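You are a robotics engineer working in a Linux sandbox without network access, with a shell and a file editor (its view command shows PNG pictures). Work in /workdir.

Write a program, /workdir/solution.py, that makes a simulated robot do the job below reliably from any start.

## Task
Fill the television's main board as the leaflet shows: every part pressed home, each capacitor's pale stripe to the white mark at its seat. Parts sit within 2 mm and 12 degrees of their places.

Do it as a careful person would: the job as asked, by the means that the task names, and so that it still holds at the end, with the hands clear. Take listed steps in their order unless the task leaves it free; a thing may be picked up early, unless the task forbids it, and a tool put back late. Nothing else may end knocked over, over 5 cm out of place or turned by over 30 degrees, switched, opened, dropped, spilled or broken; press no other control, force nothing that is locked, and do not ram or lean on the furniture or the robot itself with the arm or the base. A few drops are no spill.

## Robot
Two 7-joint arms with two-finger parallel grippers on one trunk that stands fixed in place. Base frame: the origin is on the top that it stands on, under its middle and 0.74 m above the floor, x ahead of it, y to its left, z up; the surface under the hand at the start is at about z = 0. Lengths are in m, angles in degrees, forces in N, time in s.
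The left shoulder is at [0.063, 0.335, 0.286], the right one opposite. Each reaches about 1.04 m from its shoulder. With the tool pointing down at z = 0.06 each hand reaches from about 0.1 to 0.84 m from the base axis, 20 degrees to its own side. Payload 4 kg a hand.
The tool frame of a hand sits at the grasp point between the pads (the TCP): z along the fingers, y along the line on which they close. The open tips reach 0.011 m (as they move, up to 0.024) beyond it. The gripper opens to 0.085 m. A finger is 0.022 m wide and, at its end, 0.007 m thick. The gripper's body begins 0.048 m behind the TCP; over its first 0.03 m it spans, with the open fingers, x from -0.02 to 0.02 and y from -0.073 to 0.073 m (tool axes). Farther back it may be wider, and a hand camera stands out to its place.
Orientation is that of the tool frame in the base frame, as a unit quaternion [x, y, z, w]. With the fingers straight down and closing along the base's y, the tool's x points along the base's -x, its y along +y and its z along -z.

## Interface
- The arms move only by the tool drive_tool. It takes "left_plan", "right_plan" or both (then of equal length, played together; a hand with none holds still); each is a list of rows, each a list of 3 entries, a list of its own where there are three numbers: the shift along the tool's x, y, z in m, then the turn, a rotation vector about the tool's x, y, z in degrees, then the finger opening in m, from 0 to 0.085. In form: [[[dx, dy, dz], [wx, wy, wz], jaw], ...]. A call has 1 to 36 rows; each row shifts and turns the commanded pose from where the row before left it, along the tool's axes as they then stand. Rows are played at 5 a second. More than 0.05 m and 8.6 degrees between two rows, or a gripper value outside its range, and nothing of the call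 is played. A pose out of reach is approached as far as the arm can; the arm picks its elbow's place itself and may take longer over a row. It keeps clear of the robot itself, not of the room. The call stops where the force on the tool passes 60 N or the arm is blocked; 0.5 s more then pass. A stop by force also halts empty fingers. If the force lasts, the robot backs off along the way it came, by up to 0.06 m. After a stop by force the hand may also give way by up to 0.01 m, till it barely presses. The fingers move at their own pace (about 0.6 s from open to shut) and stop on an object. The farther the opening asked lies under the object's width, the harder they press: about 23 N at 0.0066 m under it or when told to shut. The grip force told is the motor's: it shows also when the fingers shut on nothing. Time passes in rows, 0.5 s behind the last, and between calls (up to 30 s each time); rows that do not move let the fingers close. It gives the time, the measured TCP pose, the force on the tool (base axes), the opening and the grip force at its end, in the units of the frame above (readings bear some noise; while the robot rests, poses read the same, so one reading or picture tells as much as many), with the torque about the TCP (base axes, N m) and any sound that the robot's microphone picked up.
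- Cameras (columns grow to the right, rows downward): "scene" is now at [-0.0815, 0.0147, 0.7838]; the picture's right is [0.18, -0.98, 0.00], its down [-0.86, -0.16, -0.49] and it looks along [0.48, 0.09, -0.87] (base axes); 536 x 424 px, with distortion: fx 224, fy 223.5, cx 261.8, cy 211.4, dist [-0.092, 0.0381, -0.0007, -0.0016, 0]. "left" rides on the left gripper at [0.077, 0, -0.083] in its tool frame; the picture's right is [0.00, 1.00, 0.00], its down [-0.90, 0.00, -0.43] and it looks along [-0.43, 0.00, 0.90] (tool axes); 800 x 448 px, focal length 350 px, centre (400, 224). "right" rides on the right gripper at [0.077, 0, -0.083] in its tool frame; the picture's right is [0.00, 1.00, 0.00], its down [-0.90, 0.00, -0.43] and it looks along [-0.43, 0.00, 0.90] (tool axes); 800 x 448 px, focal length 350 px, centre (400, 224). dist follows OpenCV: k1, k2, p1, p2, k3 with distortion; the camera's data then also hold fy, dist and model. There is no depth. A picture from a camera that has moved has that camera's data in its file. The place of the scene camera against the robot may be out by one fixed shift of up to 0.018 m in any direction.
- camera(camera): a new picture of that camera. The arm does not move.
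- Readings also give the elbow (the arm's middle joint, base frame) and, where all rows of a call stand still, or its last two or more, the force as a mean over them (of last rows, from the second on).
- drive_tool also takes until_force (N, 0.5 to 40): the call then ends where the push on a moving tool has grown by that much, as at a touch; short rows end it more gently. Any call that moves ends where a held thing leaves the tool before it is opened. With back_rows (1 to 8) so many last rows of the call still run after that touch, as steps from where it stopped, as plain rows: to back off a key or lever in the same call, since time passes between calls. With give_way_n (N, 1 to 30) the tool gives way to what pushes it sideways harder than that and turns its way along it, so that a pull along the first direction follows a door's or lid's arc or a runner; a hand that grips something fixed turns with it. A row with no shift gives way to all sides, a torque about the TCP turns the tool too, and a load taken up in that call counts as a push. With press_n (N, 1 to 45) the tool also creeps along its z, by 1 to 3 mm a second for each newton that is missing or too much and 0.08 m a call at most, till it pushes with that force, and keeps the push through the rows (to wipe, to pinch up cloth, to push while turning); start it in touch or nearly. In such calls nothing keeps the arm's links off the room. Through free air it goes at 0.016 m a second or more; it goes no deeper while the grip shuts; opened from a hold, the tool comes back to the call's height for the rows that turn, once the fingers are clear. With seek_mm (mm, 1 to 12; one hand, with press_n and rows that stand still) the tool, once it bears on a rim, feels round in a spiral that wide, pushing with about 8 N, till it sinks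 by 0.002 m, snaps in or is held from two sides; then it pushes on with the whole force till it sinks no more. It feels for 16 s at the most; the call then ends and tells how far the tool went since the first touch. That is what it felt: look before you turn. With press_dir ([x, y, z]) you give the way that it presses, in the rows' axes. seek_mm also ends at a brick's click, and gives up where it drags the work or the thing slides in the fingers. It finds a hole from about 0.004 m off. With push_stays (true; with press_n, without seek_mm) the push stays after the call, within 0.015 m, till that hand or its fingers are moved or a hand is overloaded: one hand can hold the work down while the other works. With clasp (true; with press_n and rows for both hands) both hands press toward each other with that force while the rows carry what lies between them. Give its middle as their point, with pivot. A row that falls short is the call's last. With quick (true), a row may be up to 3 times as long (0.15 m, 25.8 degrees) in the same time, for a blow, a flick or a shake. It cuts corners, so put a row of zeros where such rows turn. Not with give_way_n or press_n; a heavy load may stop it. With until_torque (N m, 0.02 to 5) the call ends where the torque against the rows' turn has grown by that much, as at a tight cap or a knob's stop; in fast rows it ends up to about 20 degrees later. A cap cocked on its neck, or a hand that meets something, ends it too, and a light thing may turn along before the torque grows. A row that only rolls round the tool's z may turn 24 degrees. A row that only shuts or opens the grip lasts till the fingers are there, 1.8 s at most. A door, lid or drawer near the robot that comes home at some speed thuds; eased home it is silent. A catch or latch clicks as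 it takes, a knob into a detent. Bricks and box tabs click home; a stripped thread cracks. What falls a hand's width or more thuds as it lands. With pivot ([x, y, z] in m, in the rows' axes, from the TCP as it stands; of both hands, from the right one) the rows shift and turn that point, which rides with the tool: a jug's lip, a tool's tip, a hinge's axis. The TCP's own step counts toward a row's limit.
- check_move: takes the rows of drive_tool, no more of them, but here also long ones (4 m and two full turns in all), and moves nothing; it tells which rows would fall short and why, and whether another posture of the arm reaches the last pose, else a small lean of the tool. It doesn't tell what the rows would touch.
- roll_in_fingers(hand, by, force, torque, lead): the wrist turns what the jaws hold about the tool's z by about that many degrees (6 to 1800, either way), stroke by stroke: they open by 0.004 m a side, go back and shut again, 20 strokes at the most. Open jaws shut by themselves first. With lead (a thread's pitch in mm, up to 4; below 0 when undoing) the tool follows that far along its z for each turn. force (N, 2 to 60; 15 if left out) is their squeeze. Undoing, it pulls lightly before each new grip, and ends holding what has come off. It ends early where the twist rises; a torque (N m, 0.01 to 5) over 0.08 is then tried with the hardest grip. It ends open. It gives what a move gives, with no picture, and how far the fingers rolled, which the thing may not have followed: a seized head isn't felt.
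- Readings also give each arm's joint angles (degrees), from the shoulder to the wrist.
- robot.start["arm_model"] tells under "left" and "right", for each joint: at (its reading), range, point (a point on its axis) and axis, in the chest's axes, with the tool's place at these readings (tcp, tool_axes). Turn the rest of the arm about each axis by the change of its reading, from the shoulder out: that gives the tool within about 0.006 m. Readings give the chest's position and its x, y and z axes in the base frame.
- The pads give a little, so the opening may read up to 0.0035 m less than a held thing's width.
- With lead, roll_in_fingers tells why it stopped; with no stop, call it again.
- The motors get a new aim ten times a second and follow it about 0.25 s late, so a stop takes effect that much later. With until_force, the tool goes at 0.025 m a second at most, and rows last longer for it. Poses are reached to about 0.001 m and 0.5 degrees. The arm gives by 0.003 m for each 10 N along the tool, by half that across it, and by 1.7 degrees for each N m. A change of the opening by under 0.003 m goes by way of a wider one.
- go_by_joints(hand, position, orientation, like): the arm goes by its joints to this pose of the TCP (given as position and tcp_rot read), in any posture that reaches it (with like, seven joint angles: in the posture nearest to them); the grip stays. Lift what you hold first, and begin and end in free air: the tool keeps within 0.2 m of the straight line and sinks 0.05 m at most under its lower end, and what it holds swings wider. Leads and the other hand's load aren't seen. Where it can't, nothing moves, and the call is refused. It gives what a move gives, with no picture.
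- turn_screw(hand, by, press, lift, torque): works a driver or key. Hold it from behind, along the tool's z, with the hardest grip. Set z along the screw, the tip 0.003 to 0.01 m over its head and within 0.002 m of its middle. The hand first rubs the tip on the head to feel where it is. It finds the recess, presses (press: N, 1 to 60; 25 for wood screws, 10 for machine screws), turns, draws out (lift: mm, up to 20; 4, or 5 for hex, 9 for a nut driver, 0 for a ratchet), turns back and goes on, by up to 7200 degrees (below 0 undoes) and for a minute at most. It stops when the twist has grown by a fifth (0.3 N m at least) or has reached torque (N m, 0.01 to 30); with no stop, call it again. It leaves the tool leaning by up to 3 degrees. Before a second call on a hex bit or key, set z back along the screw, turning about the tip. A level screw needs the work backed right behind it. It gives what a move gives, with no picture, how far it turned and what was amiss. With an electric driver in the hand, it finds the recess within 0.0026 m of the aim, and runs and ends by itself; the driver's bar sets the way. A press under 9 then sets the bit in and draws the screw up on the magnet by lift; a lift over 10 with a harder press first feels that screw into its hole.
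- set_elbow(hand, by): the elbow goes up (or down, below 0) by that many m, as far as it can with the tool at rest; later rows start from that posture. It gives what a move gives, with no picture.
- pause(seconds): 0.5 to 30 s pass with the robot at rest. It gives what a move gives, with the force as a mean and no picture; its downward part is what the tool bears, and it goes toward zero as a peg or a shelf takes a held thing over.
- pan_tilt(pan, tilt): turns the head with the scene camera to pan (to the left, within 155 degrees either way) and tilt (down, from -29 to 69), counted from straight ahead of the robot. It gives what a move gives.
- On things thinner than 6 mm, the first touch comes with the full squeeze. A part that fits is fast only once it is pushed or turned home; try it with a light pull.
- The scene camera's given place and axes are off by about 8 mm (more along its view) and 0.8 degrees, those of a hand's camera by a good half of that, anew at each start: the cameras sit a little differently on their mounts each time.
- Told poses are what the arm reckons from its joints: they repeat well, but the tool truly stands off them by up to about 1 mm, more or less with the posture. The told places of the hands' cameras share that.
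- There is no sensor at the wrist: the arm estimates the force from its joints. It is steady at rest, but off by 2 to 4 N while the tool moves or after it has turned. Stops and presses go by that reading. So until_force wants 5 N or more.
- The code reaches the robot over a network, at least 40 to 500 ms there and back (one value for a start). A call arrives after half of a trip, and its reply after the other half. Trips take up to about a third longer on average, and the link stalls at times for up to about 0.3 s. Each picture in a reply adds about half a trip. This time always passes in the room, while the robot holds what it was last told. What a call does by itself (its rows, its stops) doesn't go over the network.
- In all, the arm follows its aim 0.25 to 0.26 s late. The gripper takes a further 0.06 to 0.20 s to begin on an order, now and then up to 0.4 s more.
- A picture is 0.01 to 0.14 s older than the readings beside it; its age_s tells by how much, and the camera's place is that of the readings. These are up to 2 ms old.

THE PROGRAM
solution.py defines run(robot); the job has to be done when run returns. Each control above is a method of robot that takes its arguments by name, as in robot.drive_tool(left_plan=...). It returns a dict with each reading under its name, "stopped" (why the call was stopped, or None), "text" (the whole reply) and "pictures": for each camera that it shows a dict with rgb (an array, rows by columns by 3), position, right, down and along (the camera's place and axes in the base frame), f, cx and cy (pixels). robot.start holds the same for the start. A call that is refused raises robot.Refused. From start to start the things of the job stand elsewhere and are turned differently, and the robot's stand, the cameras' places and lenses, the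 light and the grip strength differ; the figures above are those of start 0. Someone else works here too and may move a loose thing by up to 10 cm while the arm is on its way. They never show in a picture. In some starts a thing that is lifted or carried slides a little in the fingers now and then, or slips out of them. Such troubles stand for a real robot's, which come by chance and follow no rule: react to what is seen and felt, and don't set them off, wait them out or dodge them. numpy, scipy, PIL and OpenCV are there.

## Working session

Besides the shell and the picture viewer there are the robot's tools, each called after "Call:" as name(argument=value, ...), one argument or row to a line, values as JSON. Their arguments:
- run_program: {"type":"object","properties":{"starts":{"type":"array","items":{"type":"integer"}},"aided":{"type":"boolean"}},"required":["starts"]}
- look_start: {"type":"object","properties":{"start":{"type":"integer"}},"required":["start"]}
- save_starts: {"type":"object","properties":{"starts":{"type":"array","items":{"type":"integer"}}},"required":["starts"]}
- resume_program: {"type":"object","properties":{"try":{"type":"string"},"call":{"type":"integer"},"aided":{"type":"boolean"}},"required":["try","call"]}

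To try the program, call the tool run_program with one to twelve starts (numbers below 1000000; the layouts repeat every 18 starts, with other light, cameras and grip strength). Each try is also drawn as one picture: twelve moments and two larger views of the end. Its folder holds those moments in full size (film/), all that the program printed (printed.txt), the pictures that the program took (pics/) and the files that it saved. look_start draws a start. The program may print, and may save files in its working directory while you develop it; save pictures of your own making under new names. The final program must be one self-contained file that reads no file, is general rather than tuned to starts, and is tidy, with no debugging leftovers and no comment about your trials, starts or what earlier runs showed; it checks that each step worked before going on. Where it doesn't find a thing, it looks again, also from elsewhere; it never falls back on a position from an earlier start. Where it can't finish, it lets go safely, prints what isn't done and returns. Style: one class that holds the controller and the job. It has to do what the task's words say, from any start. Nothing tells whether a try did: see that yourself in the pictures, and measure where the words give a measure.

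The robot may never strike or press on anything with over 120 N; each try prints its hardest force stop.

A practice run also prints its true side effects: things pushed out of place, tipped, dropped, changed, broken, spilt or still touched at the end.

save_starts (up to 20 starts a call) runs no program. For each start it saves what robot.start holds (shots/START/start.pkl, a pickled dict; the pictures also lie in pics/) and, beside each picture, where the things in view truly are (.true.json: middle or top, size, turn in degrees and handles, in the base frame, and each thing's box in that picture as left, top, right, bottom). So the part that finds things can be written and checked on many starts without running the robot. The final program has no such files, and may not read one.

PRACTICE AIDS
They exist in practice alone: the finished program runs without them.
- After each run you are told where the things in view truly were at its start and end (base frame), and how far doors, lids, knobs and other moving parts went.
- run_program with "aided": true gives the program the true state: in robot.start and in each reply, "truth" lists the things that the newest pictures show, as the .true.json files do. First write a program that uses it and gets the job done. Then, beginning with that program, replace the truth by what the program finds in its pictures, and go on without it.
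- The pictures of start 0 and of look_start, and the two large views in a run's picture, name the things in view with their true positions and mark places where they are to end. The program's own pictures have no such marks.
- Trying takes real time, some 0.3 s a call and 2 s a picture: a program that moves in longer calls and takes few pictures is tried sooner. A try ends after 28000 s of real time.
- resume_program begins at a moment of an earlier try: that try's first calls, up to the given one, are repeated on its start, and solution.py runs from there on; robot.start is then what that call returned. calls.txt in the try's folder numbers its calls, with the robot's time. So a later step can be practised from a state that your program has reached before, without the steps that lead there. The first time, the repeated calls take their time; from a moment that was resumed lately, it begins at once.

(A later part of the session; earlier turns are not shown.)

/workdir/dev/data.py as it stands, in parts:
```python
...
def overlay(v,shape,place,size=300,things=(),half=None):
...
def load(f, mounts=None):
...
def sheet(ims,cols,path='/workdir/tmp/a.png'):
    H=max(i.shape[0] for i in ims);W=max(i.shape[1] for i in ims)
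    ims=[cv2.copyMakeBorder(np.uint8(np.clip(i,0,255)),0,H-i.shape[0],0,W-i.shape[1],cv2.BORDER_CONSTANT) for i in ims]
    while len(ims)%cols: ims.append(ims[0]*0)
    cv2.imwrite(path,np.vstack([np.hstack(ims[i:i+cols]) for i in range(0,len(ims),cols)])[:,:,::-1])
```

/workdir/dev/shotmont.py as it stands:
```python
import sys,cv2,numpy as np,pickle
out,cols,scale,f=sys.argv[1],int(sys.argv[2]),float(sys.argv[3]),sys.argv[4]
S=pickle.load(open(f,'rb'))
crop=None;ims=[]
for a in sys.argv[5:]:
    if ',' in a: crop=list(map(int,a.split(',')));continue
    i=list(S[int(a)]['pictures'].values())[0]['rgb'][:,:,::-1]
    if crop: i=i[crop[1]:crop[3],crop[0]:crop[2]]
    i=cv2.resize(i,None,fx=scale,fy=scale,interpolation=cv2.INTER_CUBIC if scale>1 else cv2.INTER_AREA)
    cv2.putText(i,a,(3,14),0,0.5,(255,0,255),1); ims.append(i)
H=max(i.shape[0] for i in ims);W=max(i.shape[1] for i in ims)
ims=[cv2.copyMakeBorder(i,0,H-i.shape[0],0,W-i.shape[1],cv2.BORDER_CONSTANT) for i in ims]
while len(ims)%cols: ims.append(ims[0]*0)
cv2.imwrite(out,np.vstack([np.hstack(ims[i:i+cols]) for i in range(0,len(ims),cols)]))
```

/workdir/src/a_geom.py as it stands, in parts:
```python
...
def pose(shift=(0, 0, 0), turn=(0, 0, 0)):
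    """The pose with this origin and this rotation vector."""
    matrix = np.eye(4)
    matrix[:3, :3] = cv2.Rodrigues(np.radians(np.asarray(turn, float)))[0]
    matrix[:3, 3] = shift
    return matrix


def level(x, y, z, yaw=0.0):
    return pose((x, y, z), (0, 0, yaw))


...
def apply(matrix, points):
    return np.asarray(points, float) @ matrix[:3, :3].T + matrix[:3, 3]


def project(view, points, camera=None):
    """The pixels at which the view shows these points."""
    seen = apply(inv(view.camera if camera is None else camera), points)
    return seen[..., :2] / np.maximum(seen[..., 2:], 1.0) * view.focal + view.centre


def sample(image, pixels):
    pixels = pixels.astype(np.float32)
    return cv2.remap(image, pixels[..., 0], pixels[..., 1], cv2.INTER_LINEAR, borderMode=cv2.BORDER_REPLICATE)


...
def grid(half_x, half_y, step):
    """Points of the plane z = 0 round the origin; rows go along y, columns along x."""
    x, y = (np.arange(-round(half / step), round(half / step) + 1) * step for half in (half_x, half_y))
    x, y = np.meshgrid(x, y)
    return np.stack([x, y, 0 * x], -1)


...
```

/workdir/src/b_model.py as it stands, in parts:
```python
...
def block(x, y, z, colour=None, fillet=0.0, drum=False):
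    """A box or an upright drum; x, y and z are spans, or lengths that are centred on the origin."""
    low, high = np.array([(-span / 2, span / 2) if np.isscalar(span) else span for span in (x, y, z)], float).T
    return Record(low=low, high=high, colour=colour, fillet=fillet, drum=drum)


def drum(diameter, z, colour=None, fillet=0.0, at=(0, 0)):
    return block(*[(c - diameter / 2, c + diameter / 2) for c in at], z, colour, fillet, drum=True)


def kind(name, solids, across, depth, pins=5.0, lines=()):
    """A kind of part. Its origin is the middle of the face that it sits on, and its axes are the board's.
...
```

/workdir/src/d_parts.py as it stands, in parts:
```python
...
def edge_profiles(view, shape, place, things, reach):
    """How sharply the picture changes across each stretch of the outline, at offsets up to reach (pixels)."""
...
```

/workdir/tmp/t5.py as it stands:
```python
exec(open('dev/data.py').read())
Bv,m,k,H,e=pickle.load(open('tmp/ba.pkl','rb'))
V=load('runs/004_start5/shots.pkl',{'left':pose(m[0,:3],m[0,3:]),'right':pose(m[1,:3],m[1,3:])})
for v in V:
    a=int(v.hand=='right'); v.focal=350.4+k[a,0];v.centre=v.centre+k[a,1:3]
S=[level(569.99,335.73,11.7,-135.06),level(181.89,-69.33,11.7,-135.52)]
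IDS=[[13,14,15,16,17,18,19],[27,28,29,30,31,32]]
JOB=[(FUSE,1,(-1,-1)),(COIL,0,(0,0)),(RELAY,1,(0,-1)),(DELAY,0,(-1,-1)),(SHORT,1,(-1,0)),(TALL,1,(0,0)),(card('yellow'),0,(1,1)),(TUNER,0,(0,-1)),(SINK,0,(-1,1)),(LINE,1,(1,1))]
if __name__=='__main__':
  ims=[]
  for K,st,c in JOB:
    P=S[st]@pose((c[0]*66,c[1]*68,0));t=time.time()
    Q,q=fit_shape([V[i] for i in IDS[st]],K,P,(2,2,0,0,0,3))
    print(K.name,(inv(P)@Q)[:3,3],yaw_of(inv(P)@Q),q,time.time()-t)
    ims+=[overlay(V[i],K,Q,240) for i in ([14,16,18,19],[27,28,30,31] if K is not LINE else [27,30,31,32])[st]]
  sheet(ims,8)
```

```bash
cd /workdir && cat runs/008_start5/printed.txt | cut -c1-150 | tail -72; python3 dev/shotmont.py tmp/b.png 3 0.8 runs/008_start5/shots.pkl 4 5 7 28 31 43 52 55 79 88 91 97 100 103 105
```

```text
   near rel [-0.15 -0.06 11.36] F [0.2, -3.3, 1.4] w 0.012 35.7 [] 360.0
   touch rel [-0.22 -0.27 11.36] F [-0.3, -0.1, 0.8] w 0.012 35.5 ["stopped in row 3 (left hand): the force on the tool changed by as much as was aske
   press12 rel [ 0.02  0.79 10.86] F [-2.7, 2.1, 12.1] w 0.012 35.1 [] 363.5
   press25 rel [ 0.05  2.06 10.76] F [-4.6, 3.6, 25.1] w 0.012 35.2 [] 365.5
   relax rel [ 0.05  2.06 10.86] F [-2.5, 2.1, 14.9] w 0.012 36.8 [] 366.8
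   open rel [-0.16  2.13 10.36] F [-0.2, 0.8, -0.8] w 0.0199 0.0 [] 369.4
   truth green signal card [2.81 1.92] -134.0 4 [0.032, 0.085]
tall 76
   at rel [ 0.2  -0.49 55.  ] F [-1.7, 2.0, 1.2] w 0.0412 0.0 [] 378.4
   shut rel [ 0.2 -0.2 55.4] F [-1.5, 2.0, 0.9] w 0.0249 35.4 [] 380.4
   pull rel [-0.86  0.28 64.9 ] F [-2.4, 1.6, 0.7] w 0.0249 35.8 [] 381.9
   lifted rel [  0.49  -0.34 135.2 ] F [0.8, 2.3, 0.4] w 0.0249 35.8 [] 383.3
   board 5 (array([ 0.07,  0.18, -0.05]), array([-0.  ,  0.  , -0.01]))
   near rel [-0.04 -0.79 10.01] F [0.1, 2.0, -0.1] w 0.0249 36.3 [] 388.7
   touch rel [ 0.33 -0.45  6.41] F [0.2, -0.5, 0.6] w 0.0249 35.6 ["stopped in row 4 (left hand): the force on the tool changed by as much as was aske
   press12 rel [ 0.68 -0.38  4.31] F [-0.8, 0.9, 11.3] w 0.0249 35.8 [] 392.5
   press25 rel [ 0.54 -0.24  1.41] F [-2.4, 4.2, 24.9] w 0.0249 35.9 ['heard: snap'] 394.5
   relax rel [ 0.54 -0.38  1.41] F [-0.9, 2.0, 13.8] w 0.0249 35.8 [] 395.8
   open rel [ 0.54 -0.38  1.31] F [1.0, -0.5, 1.1] w 0.0336 0.0 [] 398.4
   truth tall capacitor [-0.03 -0.65] -134.0 0 [0.014, 0.06]
tall 82
   at rel [ 0.41  0.2  54.1 ] F [-1.6, 1.5, 0.7] w 0.0417 0.0 [] 406.1
   shut rel [ 0.48  0.13 54.7 ] F [-1.0, 1.7, 1.0] w 0.0249 35.4 [] 408.1
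   pull rel [-0.16  0.77 65.7 ] F [-0.9, 1.0, -1.0] w 0.0249 35.6 [] 409.6
   lifted rel [ -0.35  -1.43 134.5 ] F [-0.3, 0.5, -0.4] w 0.0249 35.5 [] 410.9
   board 3 (array([-0.01, -0.01, -0.03]), array([-0.  , -0.  , -0.01]))
   near rel [ 0.44 -0.83 10.54] F [0.7, 0.6, 1.4] w 0.0249 35.9 [] 416.6
   touch rel [ 0.17 -0.54  6.04] F [-1.2, -1.3, -1.5] w 0.0249 35.7 ["stopped in row 5 (left hand): the force on the tool changed by as much as was as
   press12 rel [ 0.59 -0.41  0.84] F [-4.5, 0.9, 9.4] w 0.0249 35.6 ['heard: snap'] 420.5
   press25 rel [ 0.53 -0.2   0.14] F [-7.5, 3.0, 24.8] w 0.0249 35.4 [] 422.6
   relax rel [ 0.53 -0.2   0.14] F [-3.6, 1.5, 12.2] w 0.0249 36.1 [] 423.8
   open rel [ 0.53 -0.34  0.14] F [-1.0, -0.2, -0.8] w 0.0336 0.0 [] 426.2
   truth tall capacitor [-0.12 -0.82] -133.0 0 [0.014, 0.06]
sink 88
   at rel [-0.47  0.12 61.1 ] F [-1.1, -1.2, -0.5] w 0.0504 0.0 [] 434.9
   shut rel [-0.11  0.75 60.8 ] F [-1.1, -0.6, -0.6] w 0.0339 36.0 [] 437.1
   pull rel [ 0.31  0.18 71.4 ] F [-1.8, -0.2, -1.7] w 0.0339 35.5 [] 438.6
   lifted rel [ -0.61  -0.03 135.2 ] F [-2.1, 0.4, -2.3] w 0.0339 36.1 [] 440.0
   board 6 (array([-0.04,  0.14,  0.17]), array([0.  , 0.  , 0.03]))
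   near rel [ 1.22  3.46 19.67] F [-3.2, -0.7, 20.3] w 0.0339 35.9 [] 446.7
   touch rel [ 1.59  6.85 16.07] F [-0.2, -0.9, -0.1] w 0.0339 36.1 ["stopped in row 5 (left hand): the force on the tool changed by as much as was as
   press12 rel [ 1.34  8.13 15.77] F [-1.6, -0.1, 11.0] w 0.0339 35.6 [] 450.6
   press25 rel [ 0.96 12.74 12.57] F [-0.2, -1.0, 23.5] w 0.0339 35.9 [] 452.7
   relax rel [ 1.08 12.03 12.57] F [2.2, -2.6, 15.0] w 0.0339 35.7 [] 454.0
   open rel [ 1.07 11.74 12.47] F [-0.2, -0.3, 0.1] w 0.042 0.0 [] 456.4
   truth green signal card [-10.14  -3.6 ] 46.0 104 [0.02, 0.044]
tuner 94
   at rel [-0.31 -0.54 61.  ] F [0.7, 1.3, 0.6] w 0.0319 0.1 [] 465.3
   shut rel [ 0.4  -0.12 60.9 ] F [0.8, 1.8, 0.4] w 0.016 36.0 [] 467.6
   pull rel [-0.31  0.02 71.2 ] F [0.8, 0.6, -0.8] w 0.016 35.7 [] 469.0
   lifted rel [ -0.87  -0.68 135.3 ] F [0.4, -2.1, -1.6] w 0.016 35.7 [] 470.3
   board 1 None
   near rel [0.38 0.84 9.77] F [1.9, 0.0, -0.5] w 0.016 36.1 [] 476.0
   touch rel [0.18 1.2  7.37] F [-1.4, 0.1, 1.0] w 0.016 36.0 ["stopped in row 5 (left hand): the force on the tool changed by as much as was asked; t
   press12 rel [0.11 1.27 7.27] F [-4.0, 1.1, 11.5] w 0.016 35.7 [] 479.9
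   press25 rel [-0.03  1.56  7.17] F [-5.7, 1.0, 23.2] w 0.016 35.7 [] 482.0
   relax rel [0.57 0.06 3.87] F [-3.3, 0.7, 7.6] w 0.016 35.9 [] 483.3
   open rel [ 0.57 -0.08  3.77] F [-1.6, -0.2, -0.8] w 0.0241 0.0 [] 485.9
   truth tuner can [0.08 0.28] -134.0 1 [0.016, 0.074]
line 100
   at rel [-0.13  0.09 67.3 ] F [-2.4, -2.6, -0.4] w 0.0507 0.1 [] 494.8
   shut rel [-0.13  0.23 67.8 ] F [-2.3, -2.6, -0.4] w 0.0339 35.9 [] 497.4
   pull rel [ 0.22  0.03 76.3 ] F [-2.8, -0.5, -2.8] w 0.0339 35.7 [] 498.9
   lifted rel [ -0.56  -0.05 135.1 ] F [-2.8, -1.6, -2.9] w 0.0339 35.4 [] 500.4
   board 1 None
   near rel [-0.62  0.15 10.37] F [-1.8, 0.0, -1.6] w 0.0339 36.0 [] 506.3
   touch rel [-0.07 -0.43  7.07] F [0.8, 0.8, -3.3] w 0.0339 35.5 ["stopped in row 4 (left hand): the force on the tool changed by as much as was aske
   press12 rel [-0.56 -0.34  4.67] F [-2.7, 4.0, 9.3] w 0.0339 36.2 [] 510.1
   press25 rel [-0.64 -0.41  1.77] F [-6.1, 8.0, 24.7] w 0.0339 35.2 ['heard: snap'] 512.2
   relax rel [-0.57 -0.49  1.77] F [-4.1, 6.1, 14.9] w 0.0339 35.4 [] 513.5
   open rel [-0.64 -0.55  1.77] F [-0.7, 0.9, -0.4] w 0.0431 0.1 [] 516.0
   truth tall capacitor [  3.01 -64.8 ] -134.0 0 [0.014, 0.06]
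```

View /workdir/tmp/b.png

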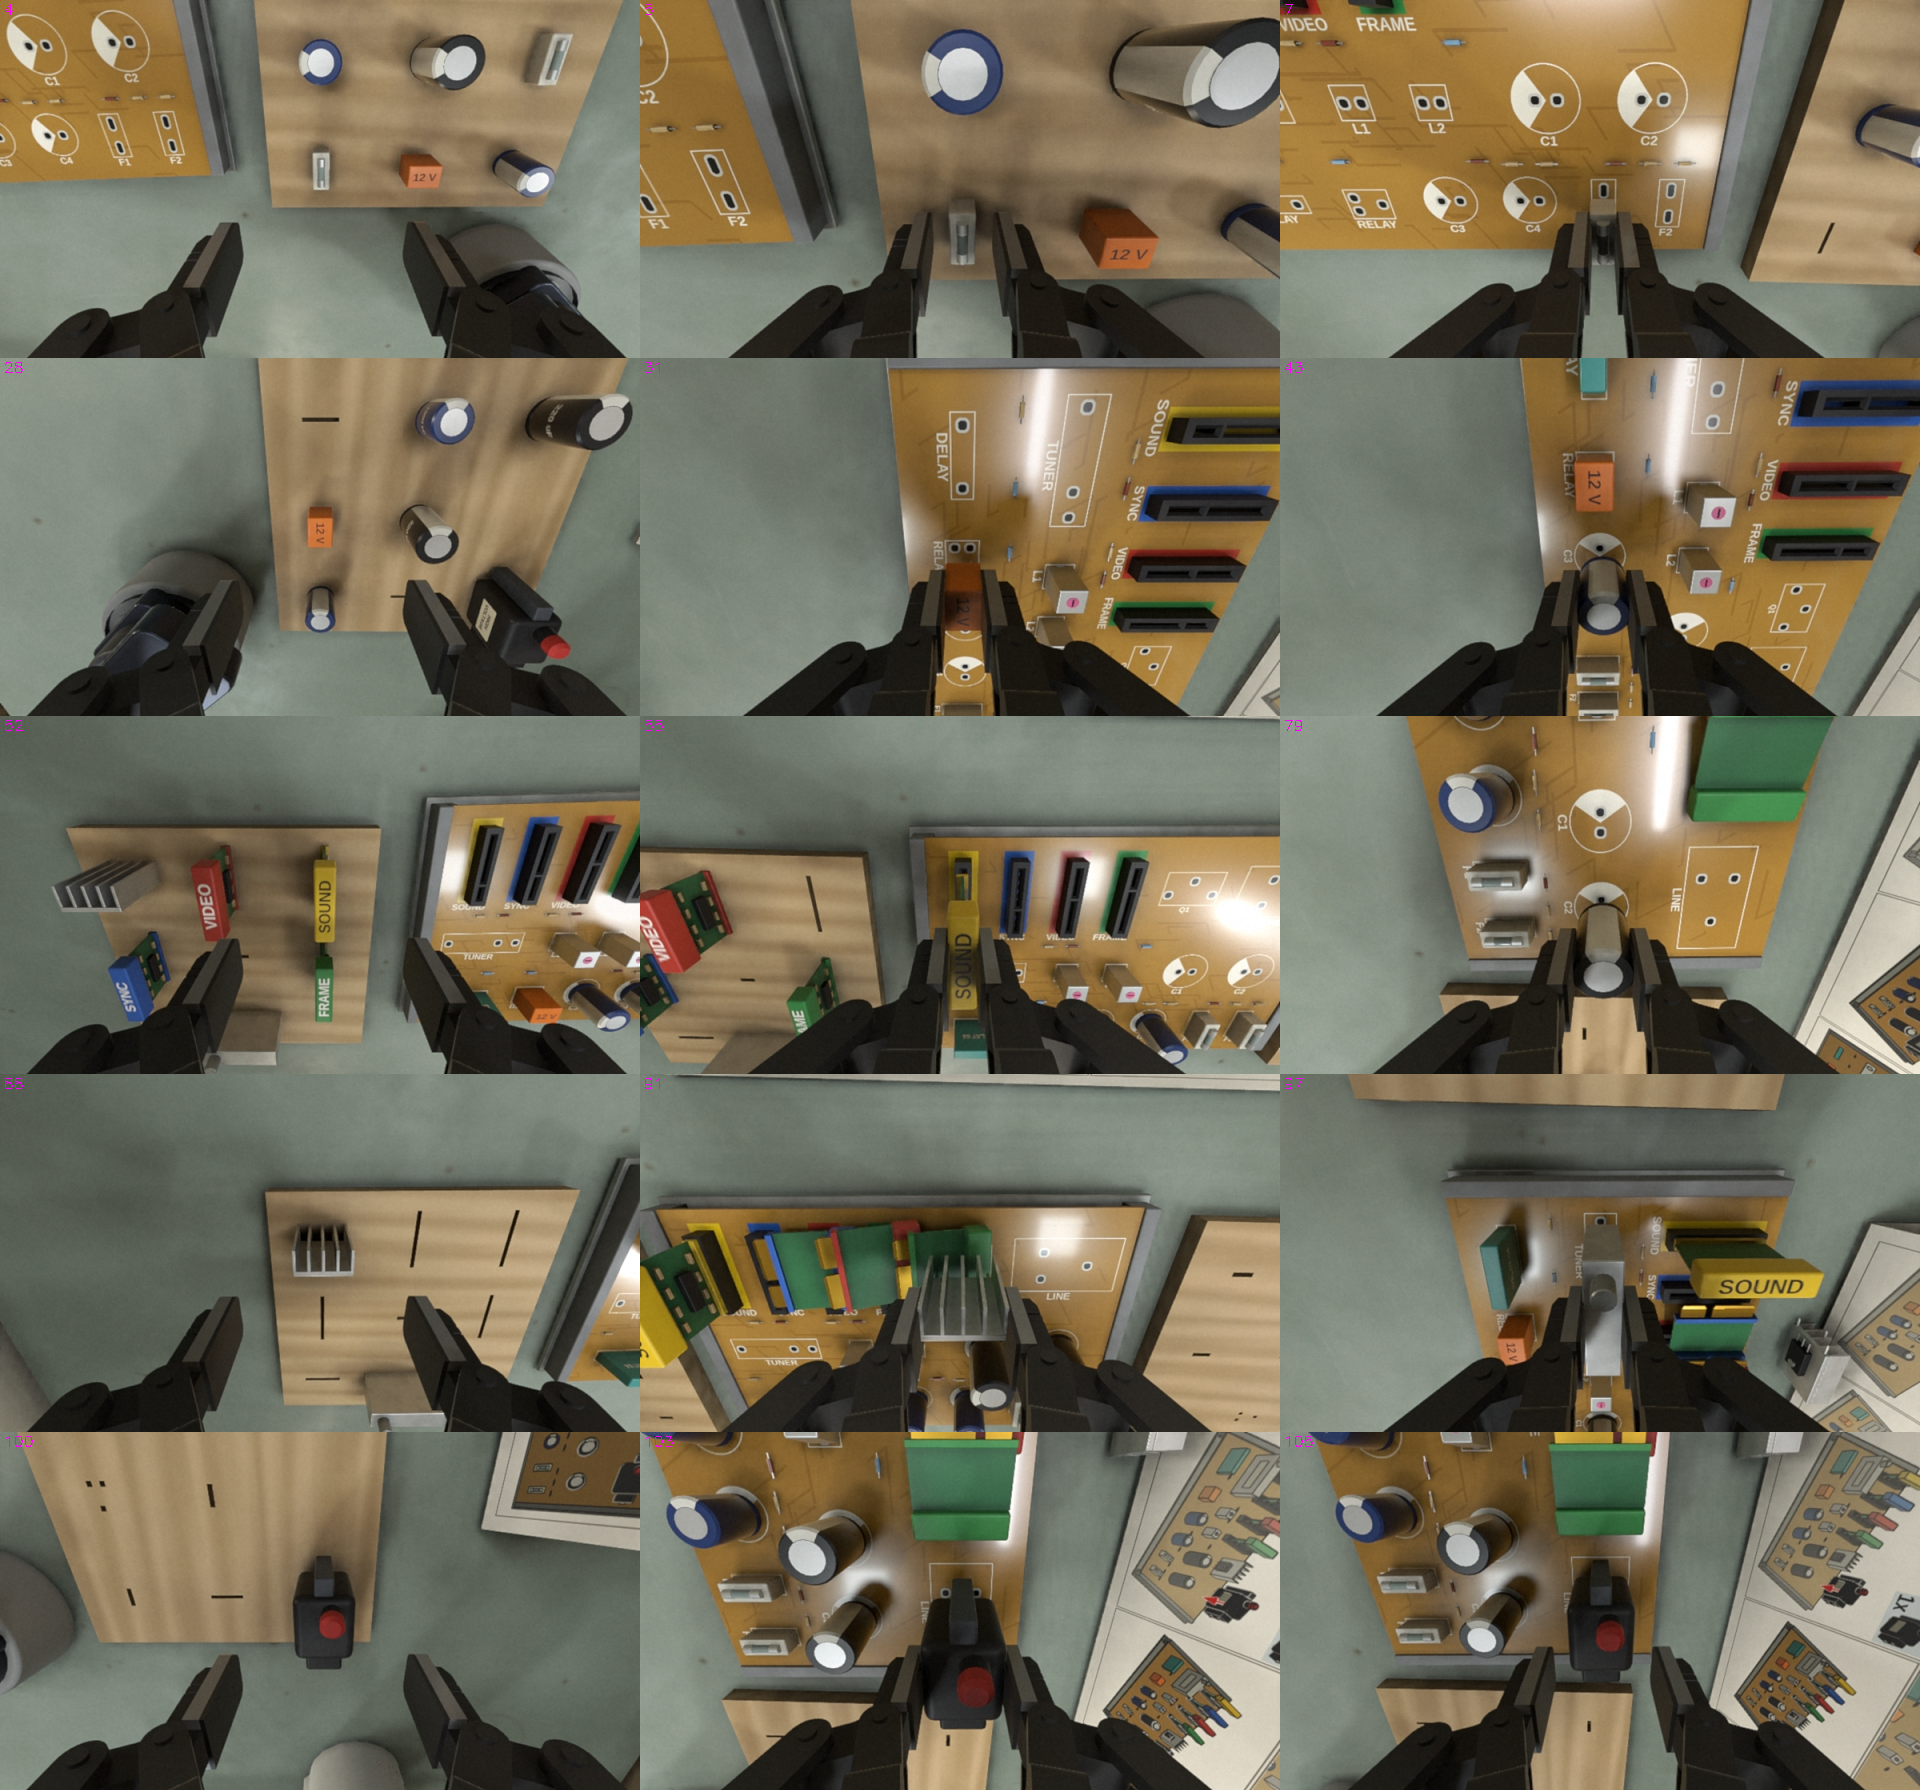

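```bash
cd /workdir && cat > tmp/dims.py <<'EOF'
__name__='x'
exec(open('tmp/t5.py').read())
W=load('runs/008_start5/shots.pkl')
names=['fuse','fuse','coil','coil','relay','delay','short','short','yellow','blue','red','green','tall','tall','sink','tuner','line']
def cap(d,h,t,a): 
    return kind('cap',[drum(d,(0,h),None,1.0),drum(t,(h,h+.2))],1,22,lines=[(180+s*a*5,d/2,(2,h-2)) for s in(-1,1)])
def sink(w,y0,y1,y2,h,z0,tw,ty,tz0,tz1,f):
    return kind('sink',[block(w,(y0,y1),(z0,h))]+[block((x-f/2,x+f/2),(y1,y2),(z0,h)) for x in np.linspace(-1,1,5)*(w-f)/2]+[block(tw,(ty,y0),(tz0,tz1),None,.5)],0,22)
M={'fuse':(lambda w,l,h,tw,tl,th:kind('fuse',[block(w,l,(0,h),None,.8),block(tw,tl,(th-.2,th))],0,11),[11,27,14,4.4,20,16],1,(-1,-1),0),
'coil':(lambda w,h,d,e:kind('coil',[block(w,w,(0,h),None,.5),drum(d,(e-.2,e))],0,11),[14,21,5.5,21.5],0,(0,0),3),
'relay':(lambda w,l,h:kind('relay',[block(w,l,(0,h),None,.8)],0,11),[21,16,22.5],1,(0,-1),4),
'delay':(lambda w,l,h:kind('delay',[block(w,l,(0,h),None,.8)],0,11),[37,9,28],0,(-1,-1),5),
'short':(cap,[22,30,13.8,7],1,(-1,0),6),
'tall':(cap,[25,40,15.7,7],1,(0,0),13),
'card':(lambda w,l,h0,h,pl,fw,fl,fh:kind('card',[block(w,l,(h0,h),None,1.2),block(1.6,pl,(fh,h0)),block(fw,fl,(0,fh))],0,11),[12,48,31,44,44,5,46,3],0,(0,1),10),
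'tuner':(lambda w,l,h,d,k,x:kind('tuner',[block(w,l,(0,h),None,.5),drum(d,(h,k),None,.5,(x,0))],0,11),[58,16,42,10,51,-19],0,(0,-1),15),
'sink':(sink,[34,-4,-1,10,45,0,14,-9,10,30,1.5],0,(-1,1),14),
'line':(lambda x0,x1,l,h,ax,aw,a0,a1,bx,bw,b0,b1,d,c0,c1,cx,cy:kind('line',[block((x0,x1),l,(0,h),None,4.0),block((ax,x0),aw,(a0,a1),None,.5),block((x1,bx),bw,(b0,b1),None,1.0),drum(d,(c0,c1),None,1.5,(cx,cy))],1,24),[-19,19,34,48,-31,10,4,46,29,22,4,40,12,56,63,-8,5],1,(1,1),16)}
ims=[]
for n in sys.argv[1:] or M:
    f,x0,st,c,j=M[n]
    views=[V[i] for i in IDS[st]]+[W[4+6*j],W[5+6*j]]
    P0=S[st]@pose((c[0]*66,c[1]*68,0))
    tones=[v.tone for v in views]
    views=[Record(**v.__dict__,tone=t,rgb=v.rgb8) for v,t in zip(views,tones)]
    x=np.r_[0,0,0,x0].astype(float)
    def sc(x):
        K=f(*x[3:]);P=P0@level(x[0],x[1],0,x[2]);tot=0;k=0
        for v in views:
            e=edge_profiles(v,K,P,[],1.5)
            if len(e.points):
                s=e.strength; s=s/(1-s); s=(s/(s.max(1,keepdims=True)+.3))**2
                tot+=s[:,6].sum();k+=len(s)
        return tot/k
    best=sc(x)
    for step in (1.5,.8,.4,.4,.2,.2,.1):
        for i in range(len(x)):
            if i<2 and n in('sink','line') and (i==1)==(n=='sink'): continue
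            for sg in (1,-1):
                while True:
                    y=x.copy();y[i]+=sg*step
                    try: s=sc(y)
                    except Exception: break
                    if s>best+1e-4 and abs(y[i]-np.r_[0,0,0,x0][i])<6: best,x=s,y
                    else: break
    print(n,x[:3],x[3:],round(best,3),flush=True)
    K=f(*x[3:]);P=P0@level(x[0],x[1],0,x[2])
    ims+=[overlay(v,K,P,240) for v in [views[0],views[3],views[-2],views[-1]]]
sheet(ims,8)
EOF
time python3 tmp/dims.py; python3 -c "
import json;d=json.load(open('/workdir/shots/5/pics/000_scene.true.json'))
print(d if not isinstance(d,(list,dict)) else json.dumps(d)[:3000])"
```

```text
fuse [0.  0.  0.6] [11.1 27.5 12.5  5.  20.4 16.4] 0.471
coil [0.1 0.  1.1] [13.8 21.   5.4 21.9] 0.577
relay [ 0.   0.2 -0.6] [20.6 15.8 21.8] 0.603
delay [-0.1 -0.1 -0.1] [36.3  8.9 26.7] 0.645
short [ 0.1  0.  -2.3] [21.6 29.8 13.6  6.9] 0.503
tall [ 0.   0.1 -3.1] [24.2 40.1 15.1  7.1] 0.433
card [ 0.  -0.1  0.2] [11.8 47.4 28.7 43.6 47.1  5.7 48.2  1.1] 0.665
tuner [ 0.   0.  -0.2] [ 57.8  15.8  39.    9.3  50.4 -18.8] 0.445
sink [0.1 0.  0.1] [34.2 -2.9  0.2 13.3 44.4 -0.2 15.6 -3.3 11.4 27.2  1.8] 0.491
line [ 0.   0.  -0.6] [-19.4  20.1  32.9  49.1 -29.7   9.6   1.8  48.7  31.2  21.7   5.2  41.7  13.3  55.7  63.4  -9.3   4.4] 0.455
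{"time_s": 0.0, "things": [{"name": "main board", "centre": [0.391, 0.116, 0.015], "size": [0.294, 0.192, 0.03], "yaw": -133.0, "tilt": 0, "foot_top_z": [0.0, 0.03], "box": [183, 152, 291, 250]}, {"name": "fuse carrier", "centre": [0.181, 0.025, 0.018], "size": [0.011, 0.027, 0.023], "yaw": -135.0, "tilt": 0, "foot_top_z": [0.007, 0.03], "box": [256, 257, 265, 267]}, {"name": "fuse carrier", "centre": [0.135, -0.116, 0.018], "size": [0.011, 0.027, 0.023], "yaw": -135.0, "tilt": 0, "foot_top_z": [0.007, 0.03], "box": [308, 276, 318, 287]}, {"name": "coil can", "centre": [0.474, 0.337, 0.021], "size": [0.014, 0.014, 0.028], "yaw": -135.0, "tilt": 0, "foot_top_z": [0.007, 0.035], "box": [166, 165, 173, 173]}, {"name": "coil can", "centre": [0.569, 0.336, 0.021], "size": [0.014, 0.014, 0.028], "yaw": -135.0, "tilt": 0, "foot_top_z": [0.007, 0.035], "box": [173, 142, 180, 150]}, {"name": "relay", "centre": [0.134, -0.021, 0.021], "size": [0.021, 0.016, 0.028], "yaw": -135.0, "tilt": 0, "foot_top_z": [0.007, 0.035], "box": [272, 274, 283, 285]}, {"name": "delay line", "centre": [0.568, 0.431, 0.024], "size": [0.037, 0.009, 0.034], "yaw": -135.0, "tilt": 0, "foot_top_z": [0.007, 0.041], "box": [143, 138, 151, 150]}, {"name": "short capacitor", "centre": [0.229, -0.023, 0.025], "size": [0.022, 0.022, 0.036], "yaw": -135.0, "tilt": 0, "foot_top_z": [0.007, 0.043], "box": [275, 240, 284, 251]}, {"name": "short capacitor", "centre": [0.087, -0.067, 0.025], "size": [0.022, 0.022, 0.036], "yaw": -135.0, "tilt": 0, "foot_top_z": [0.007, 0.043], "box": [290, 293, 300, 304]}, {"name": "yellow signal card", "centre": [0.571, 0.241, 0.031], "size": [0.012, 0.048, 0.052], "yaw": -135.0, "tilt": 0, "foot_top_z": [0.005, 0.057], "box": [195, 136, 210, 153]}, {"name": "blue signal card", "centre":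 [0.616, 0.383, 0.031], "size": [0.012, 0.048, 0.052], "yaw": -135.0, "tilt": 0, "foot_top_z": [0.005, 0.057], "box": [156, 125, 172, 141]}, {"name": "red signal card", "centre": [0.617, 0.288, 0.031], "size": [0.012, 0.048, 0.052], "yaw": -135.0, "tilt": 0, "foot_top_z": [0.005, 0.057], "box": [184, 125, 199, 142]}, {"name": "green signal card", "centre": [0.523, 0.289, 0.031], "size": [0.012, 0.048, 0.052], "yaw": -135.0, "tilt": 0, "foot_top_z": [0.005, 0.057], "box": [178, 147, 194, 164]}, {"name": "tall capacitor", "centre": [0.182, -0.069, 0.03], "size": [0.025, 0.025, 0.046], "yaw": -135.0, "tilt": 0, "foot_top_z": [0.007, 0.053], "box": [290, 256, 302, 269]}, {"name": "tall capacitor", "centre": [0.276, -0.072, 0.03], "size": [0.025, 0.025, 0.046], "yaw": -135.0, "tilt": 0, "foot_top_z": [0.007, 0.053], "box": [291, 224, 302, 237]}, {"name": "tuner can", "centre": [0.521, 0.384, 0.035], "size": [0.058, 0.016, 0.057], "yaw": -135.0, "tilt": 0, "foot_top_z": [0.007, 0.064], "box": [150, 144, 167, 165]}]}
real	0m32.818s
user	0m32.052s
sys	0m0.458s
```

View /workdir/tmp/a.png

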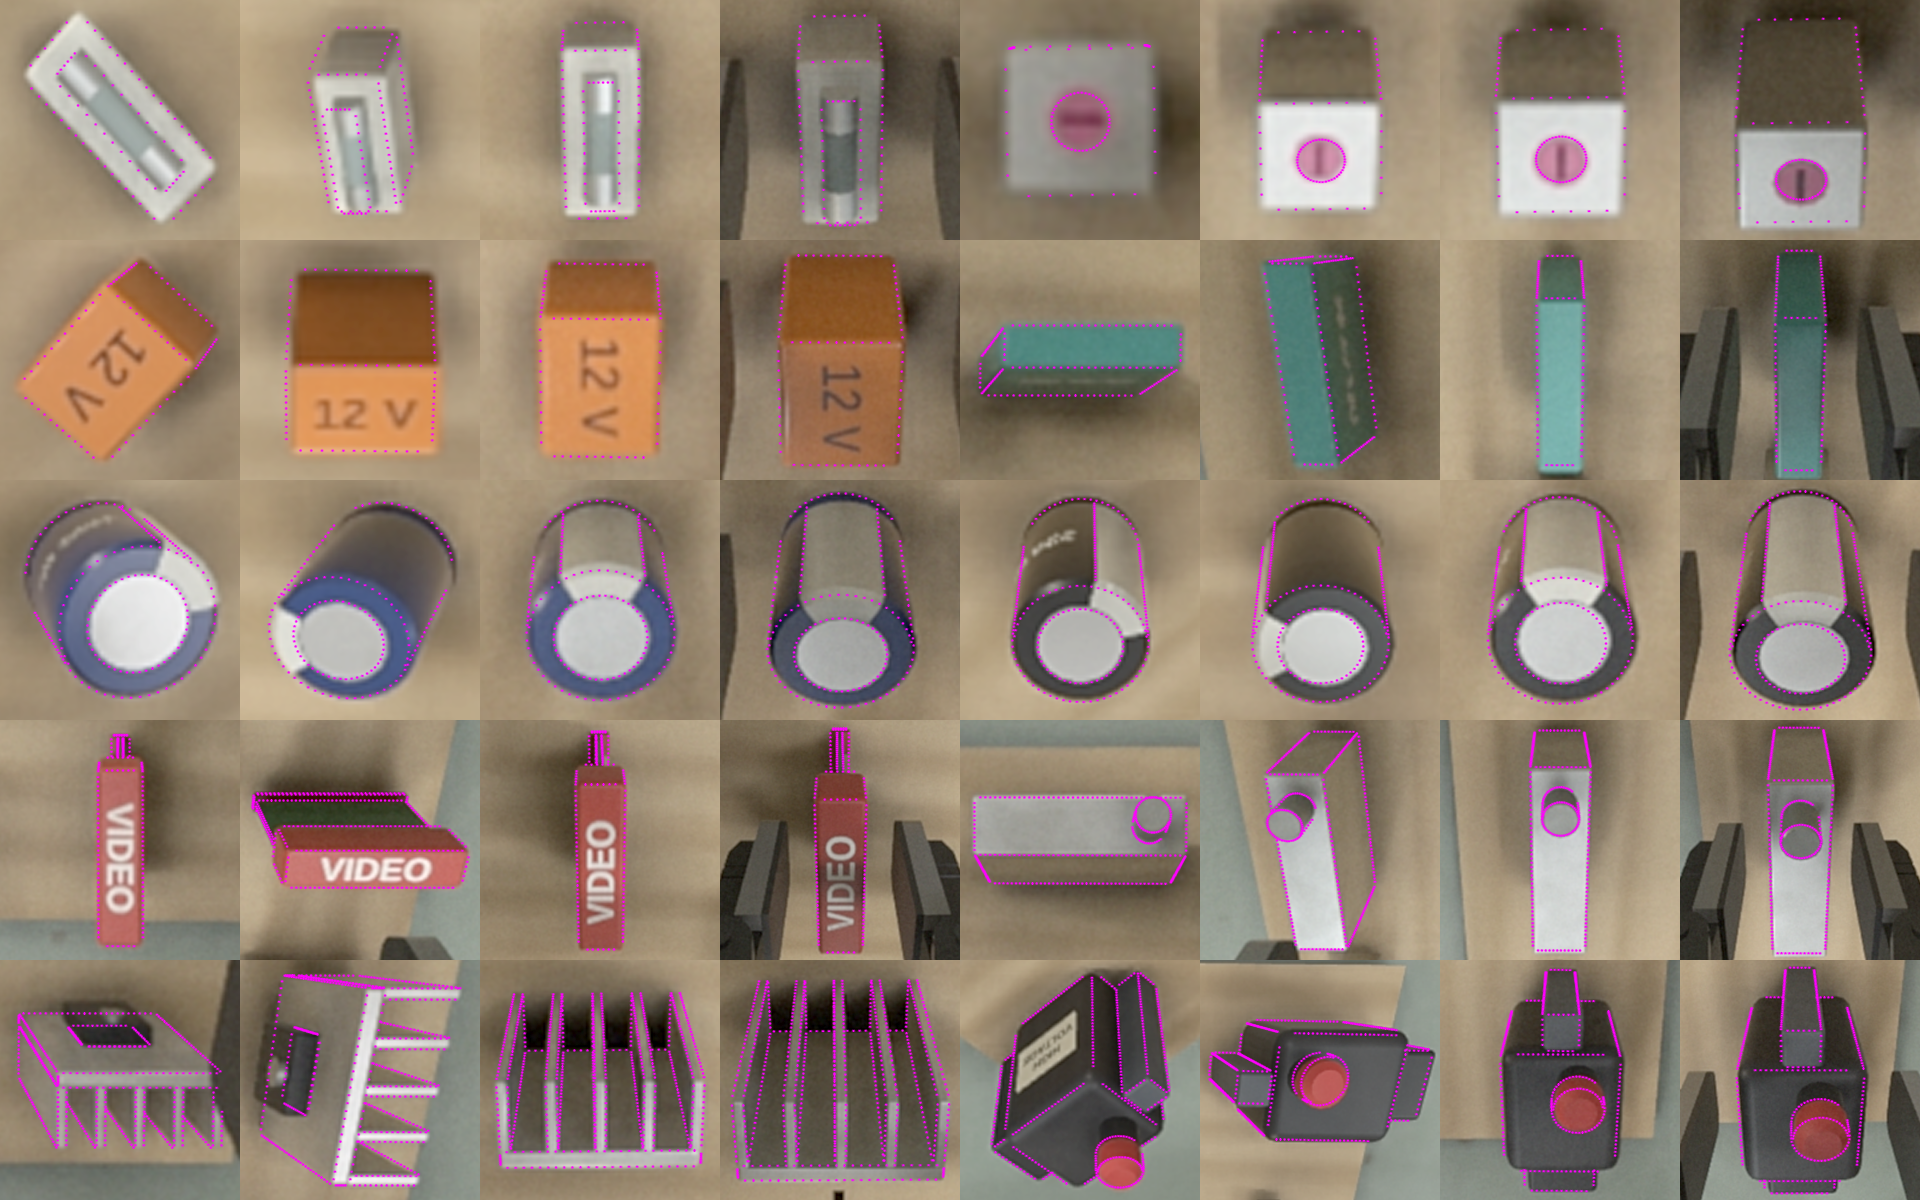

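```bash
cd /workdir && cat > tmp/t6.py <<'EOF'
exec(open('dev/data.py').read())
W=load('runs/008_start5/shots.pkl')
S=[level(569.99,335.73,12.5,-135.06),level(181.89,-69.33,12.5,-135.52)]
ims=[]
for i,st,c in [(90,0,(-1,1)),(94,0,(-1,1)),(95,0,(-1,1)),(96,0,(-1,1)),(102,1,(1,1)),(100,1,(0,-1)),(88,0,(0,1)),(94,0,(-1,-1)),(100,1,(0,0)),(100,1,(1,0)),(96,0,(0,-1)),(94,0,(0,0))]:
    v=W[i];P=S[st]@pose((c[0]*66,c[1]*68,0))
    im=np.uint8(sample(v.rgb,project(v,apply(P,grid(30,30,.125))))[::-1]).copy()
    for k in range(-30,31,5):
        a=int(240+k*8)
        for m in range(-30,31,5): cv2.circle(im,(a,int(240+m*8)),1 if (k or m) else 3,(255,0,255),-1)
    ims.append(im)
sheet(ims,4)
EOF
python3 tmp/t6.py
```

```text
(no output)
```

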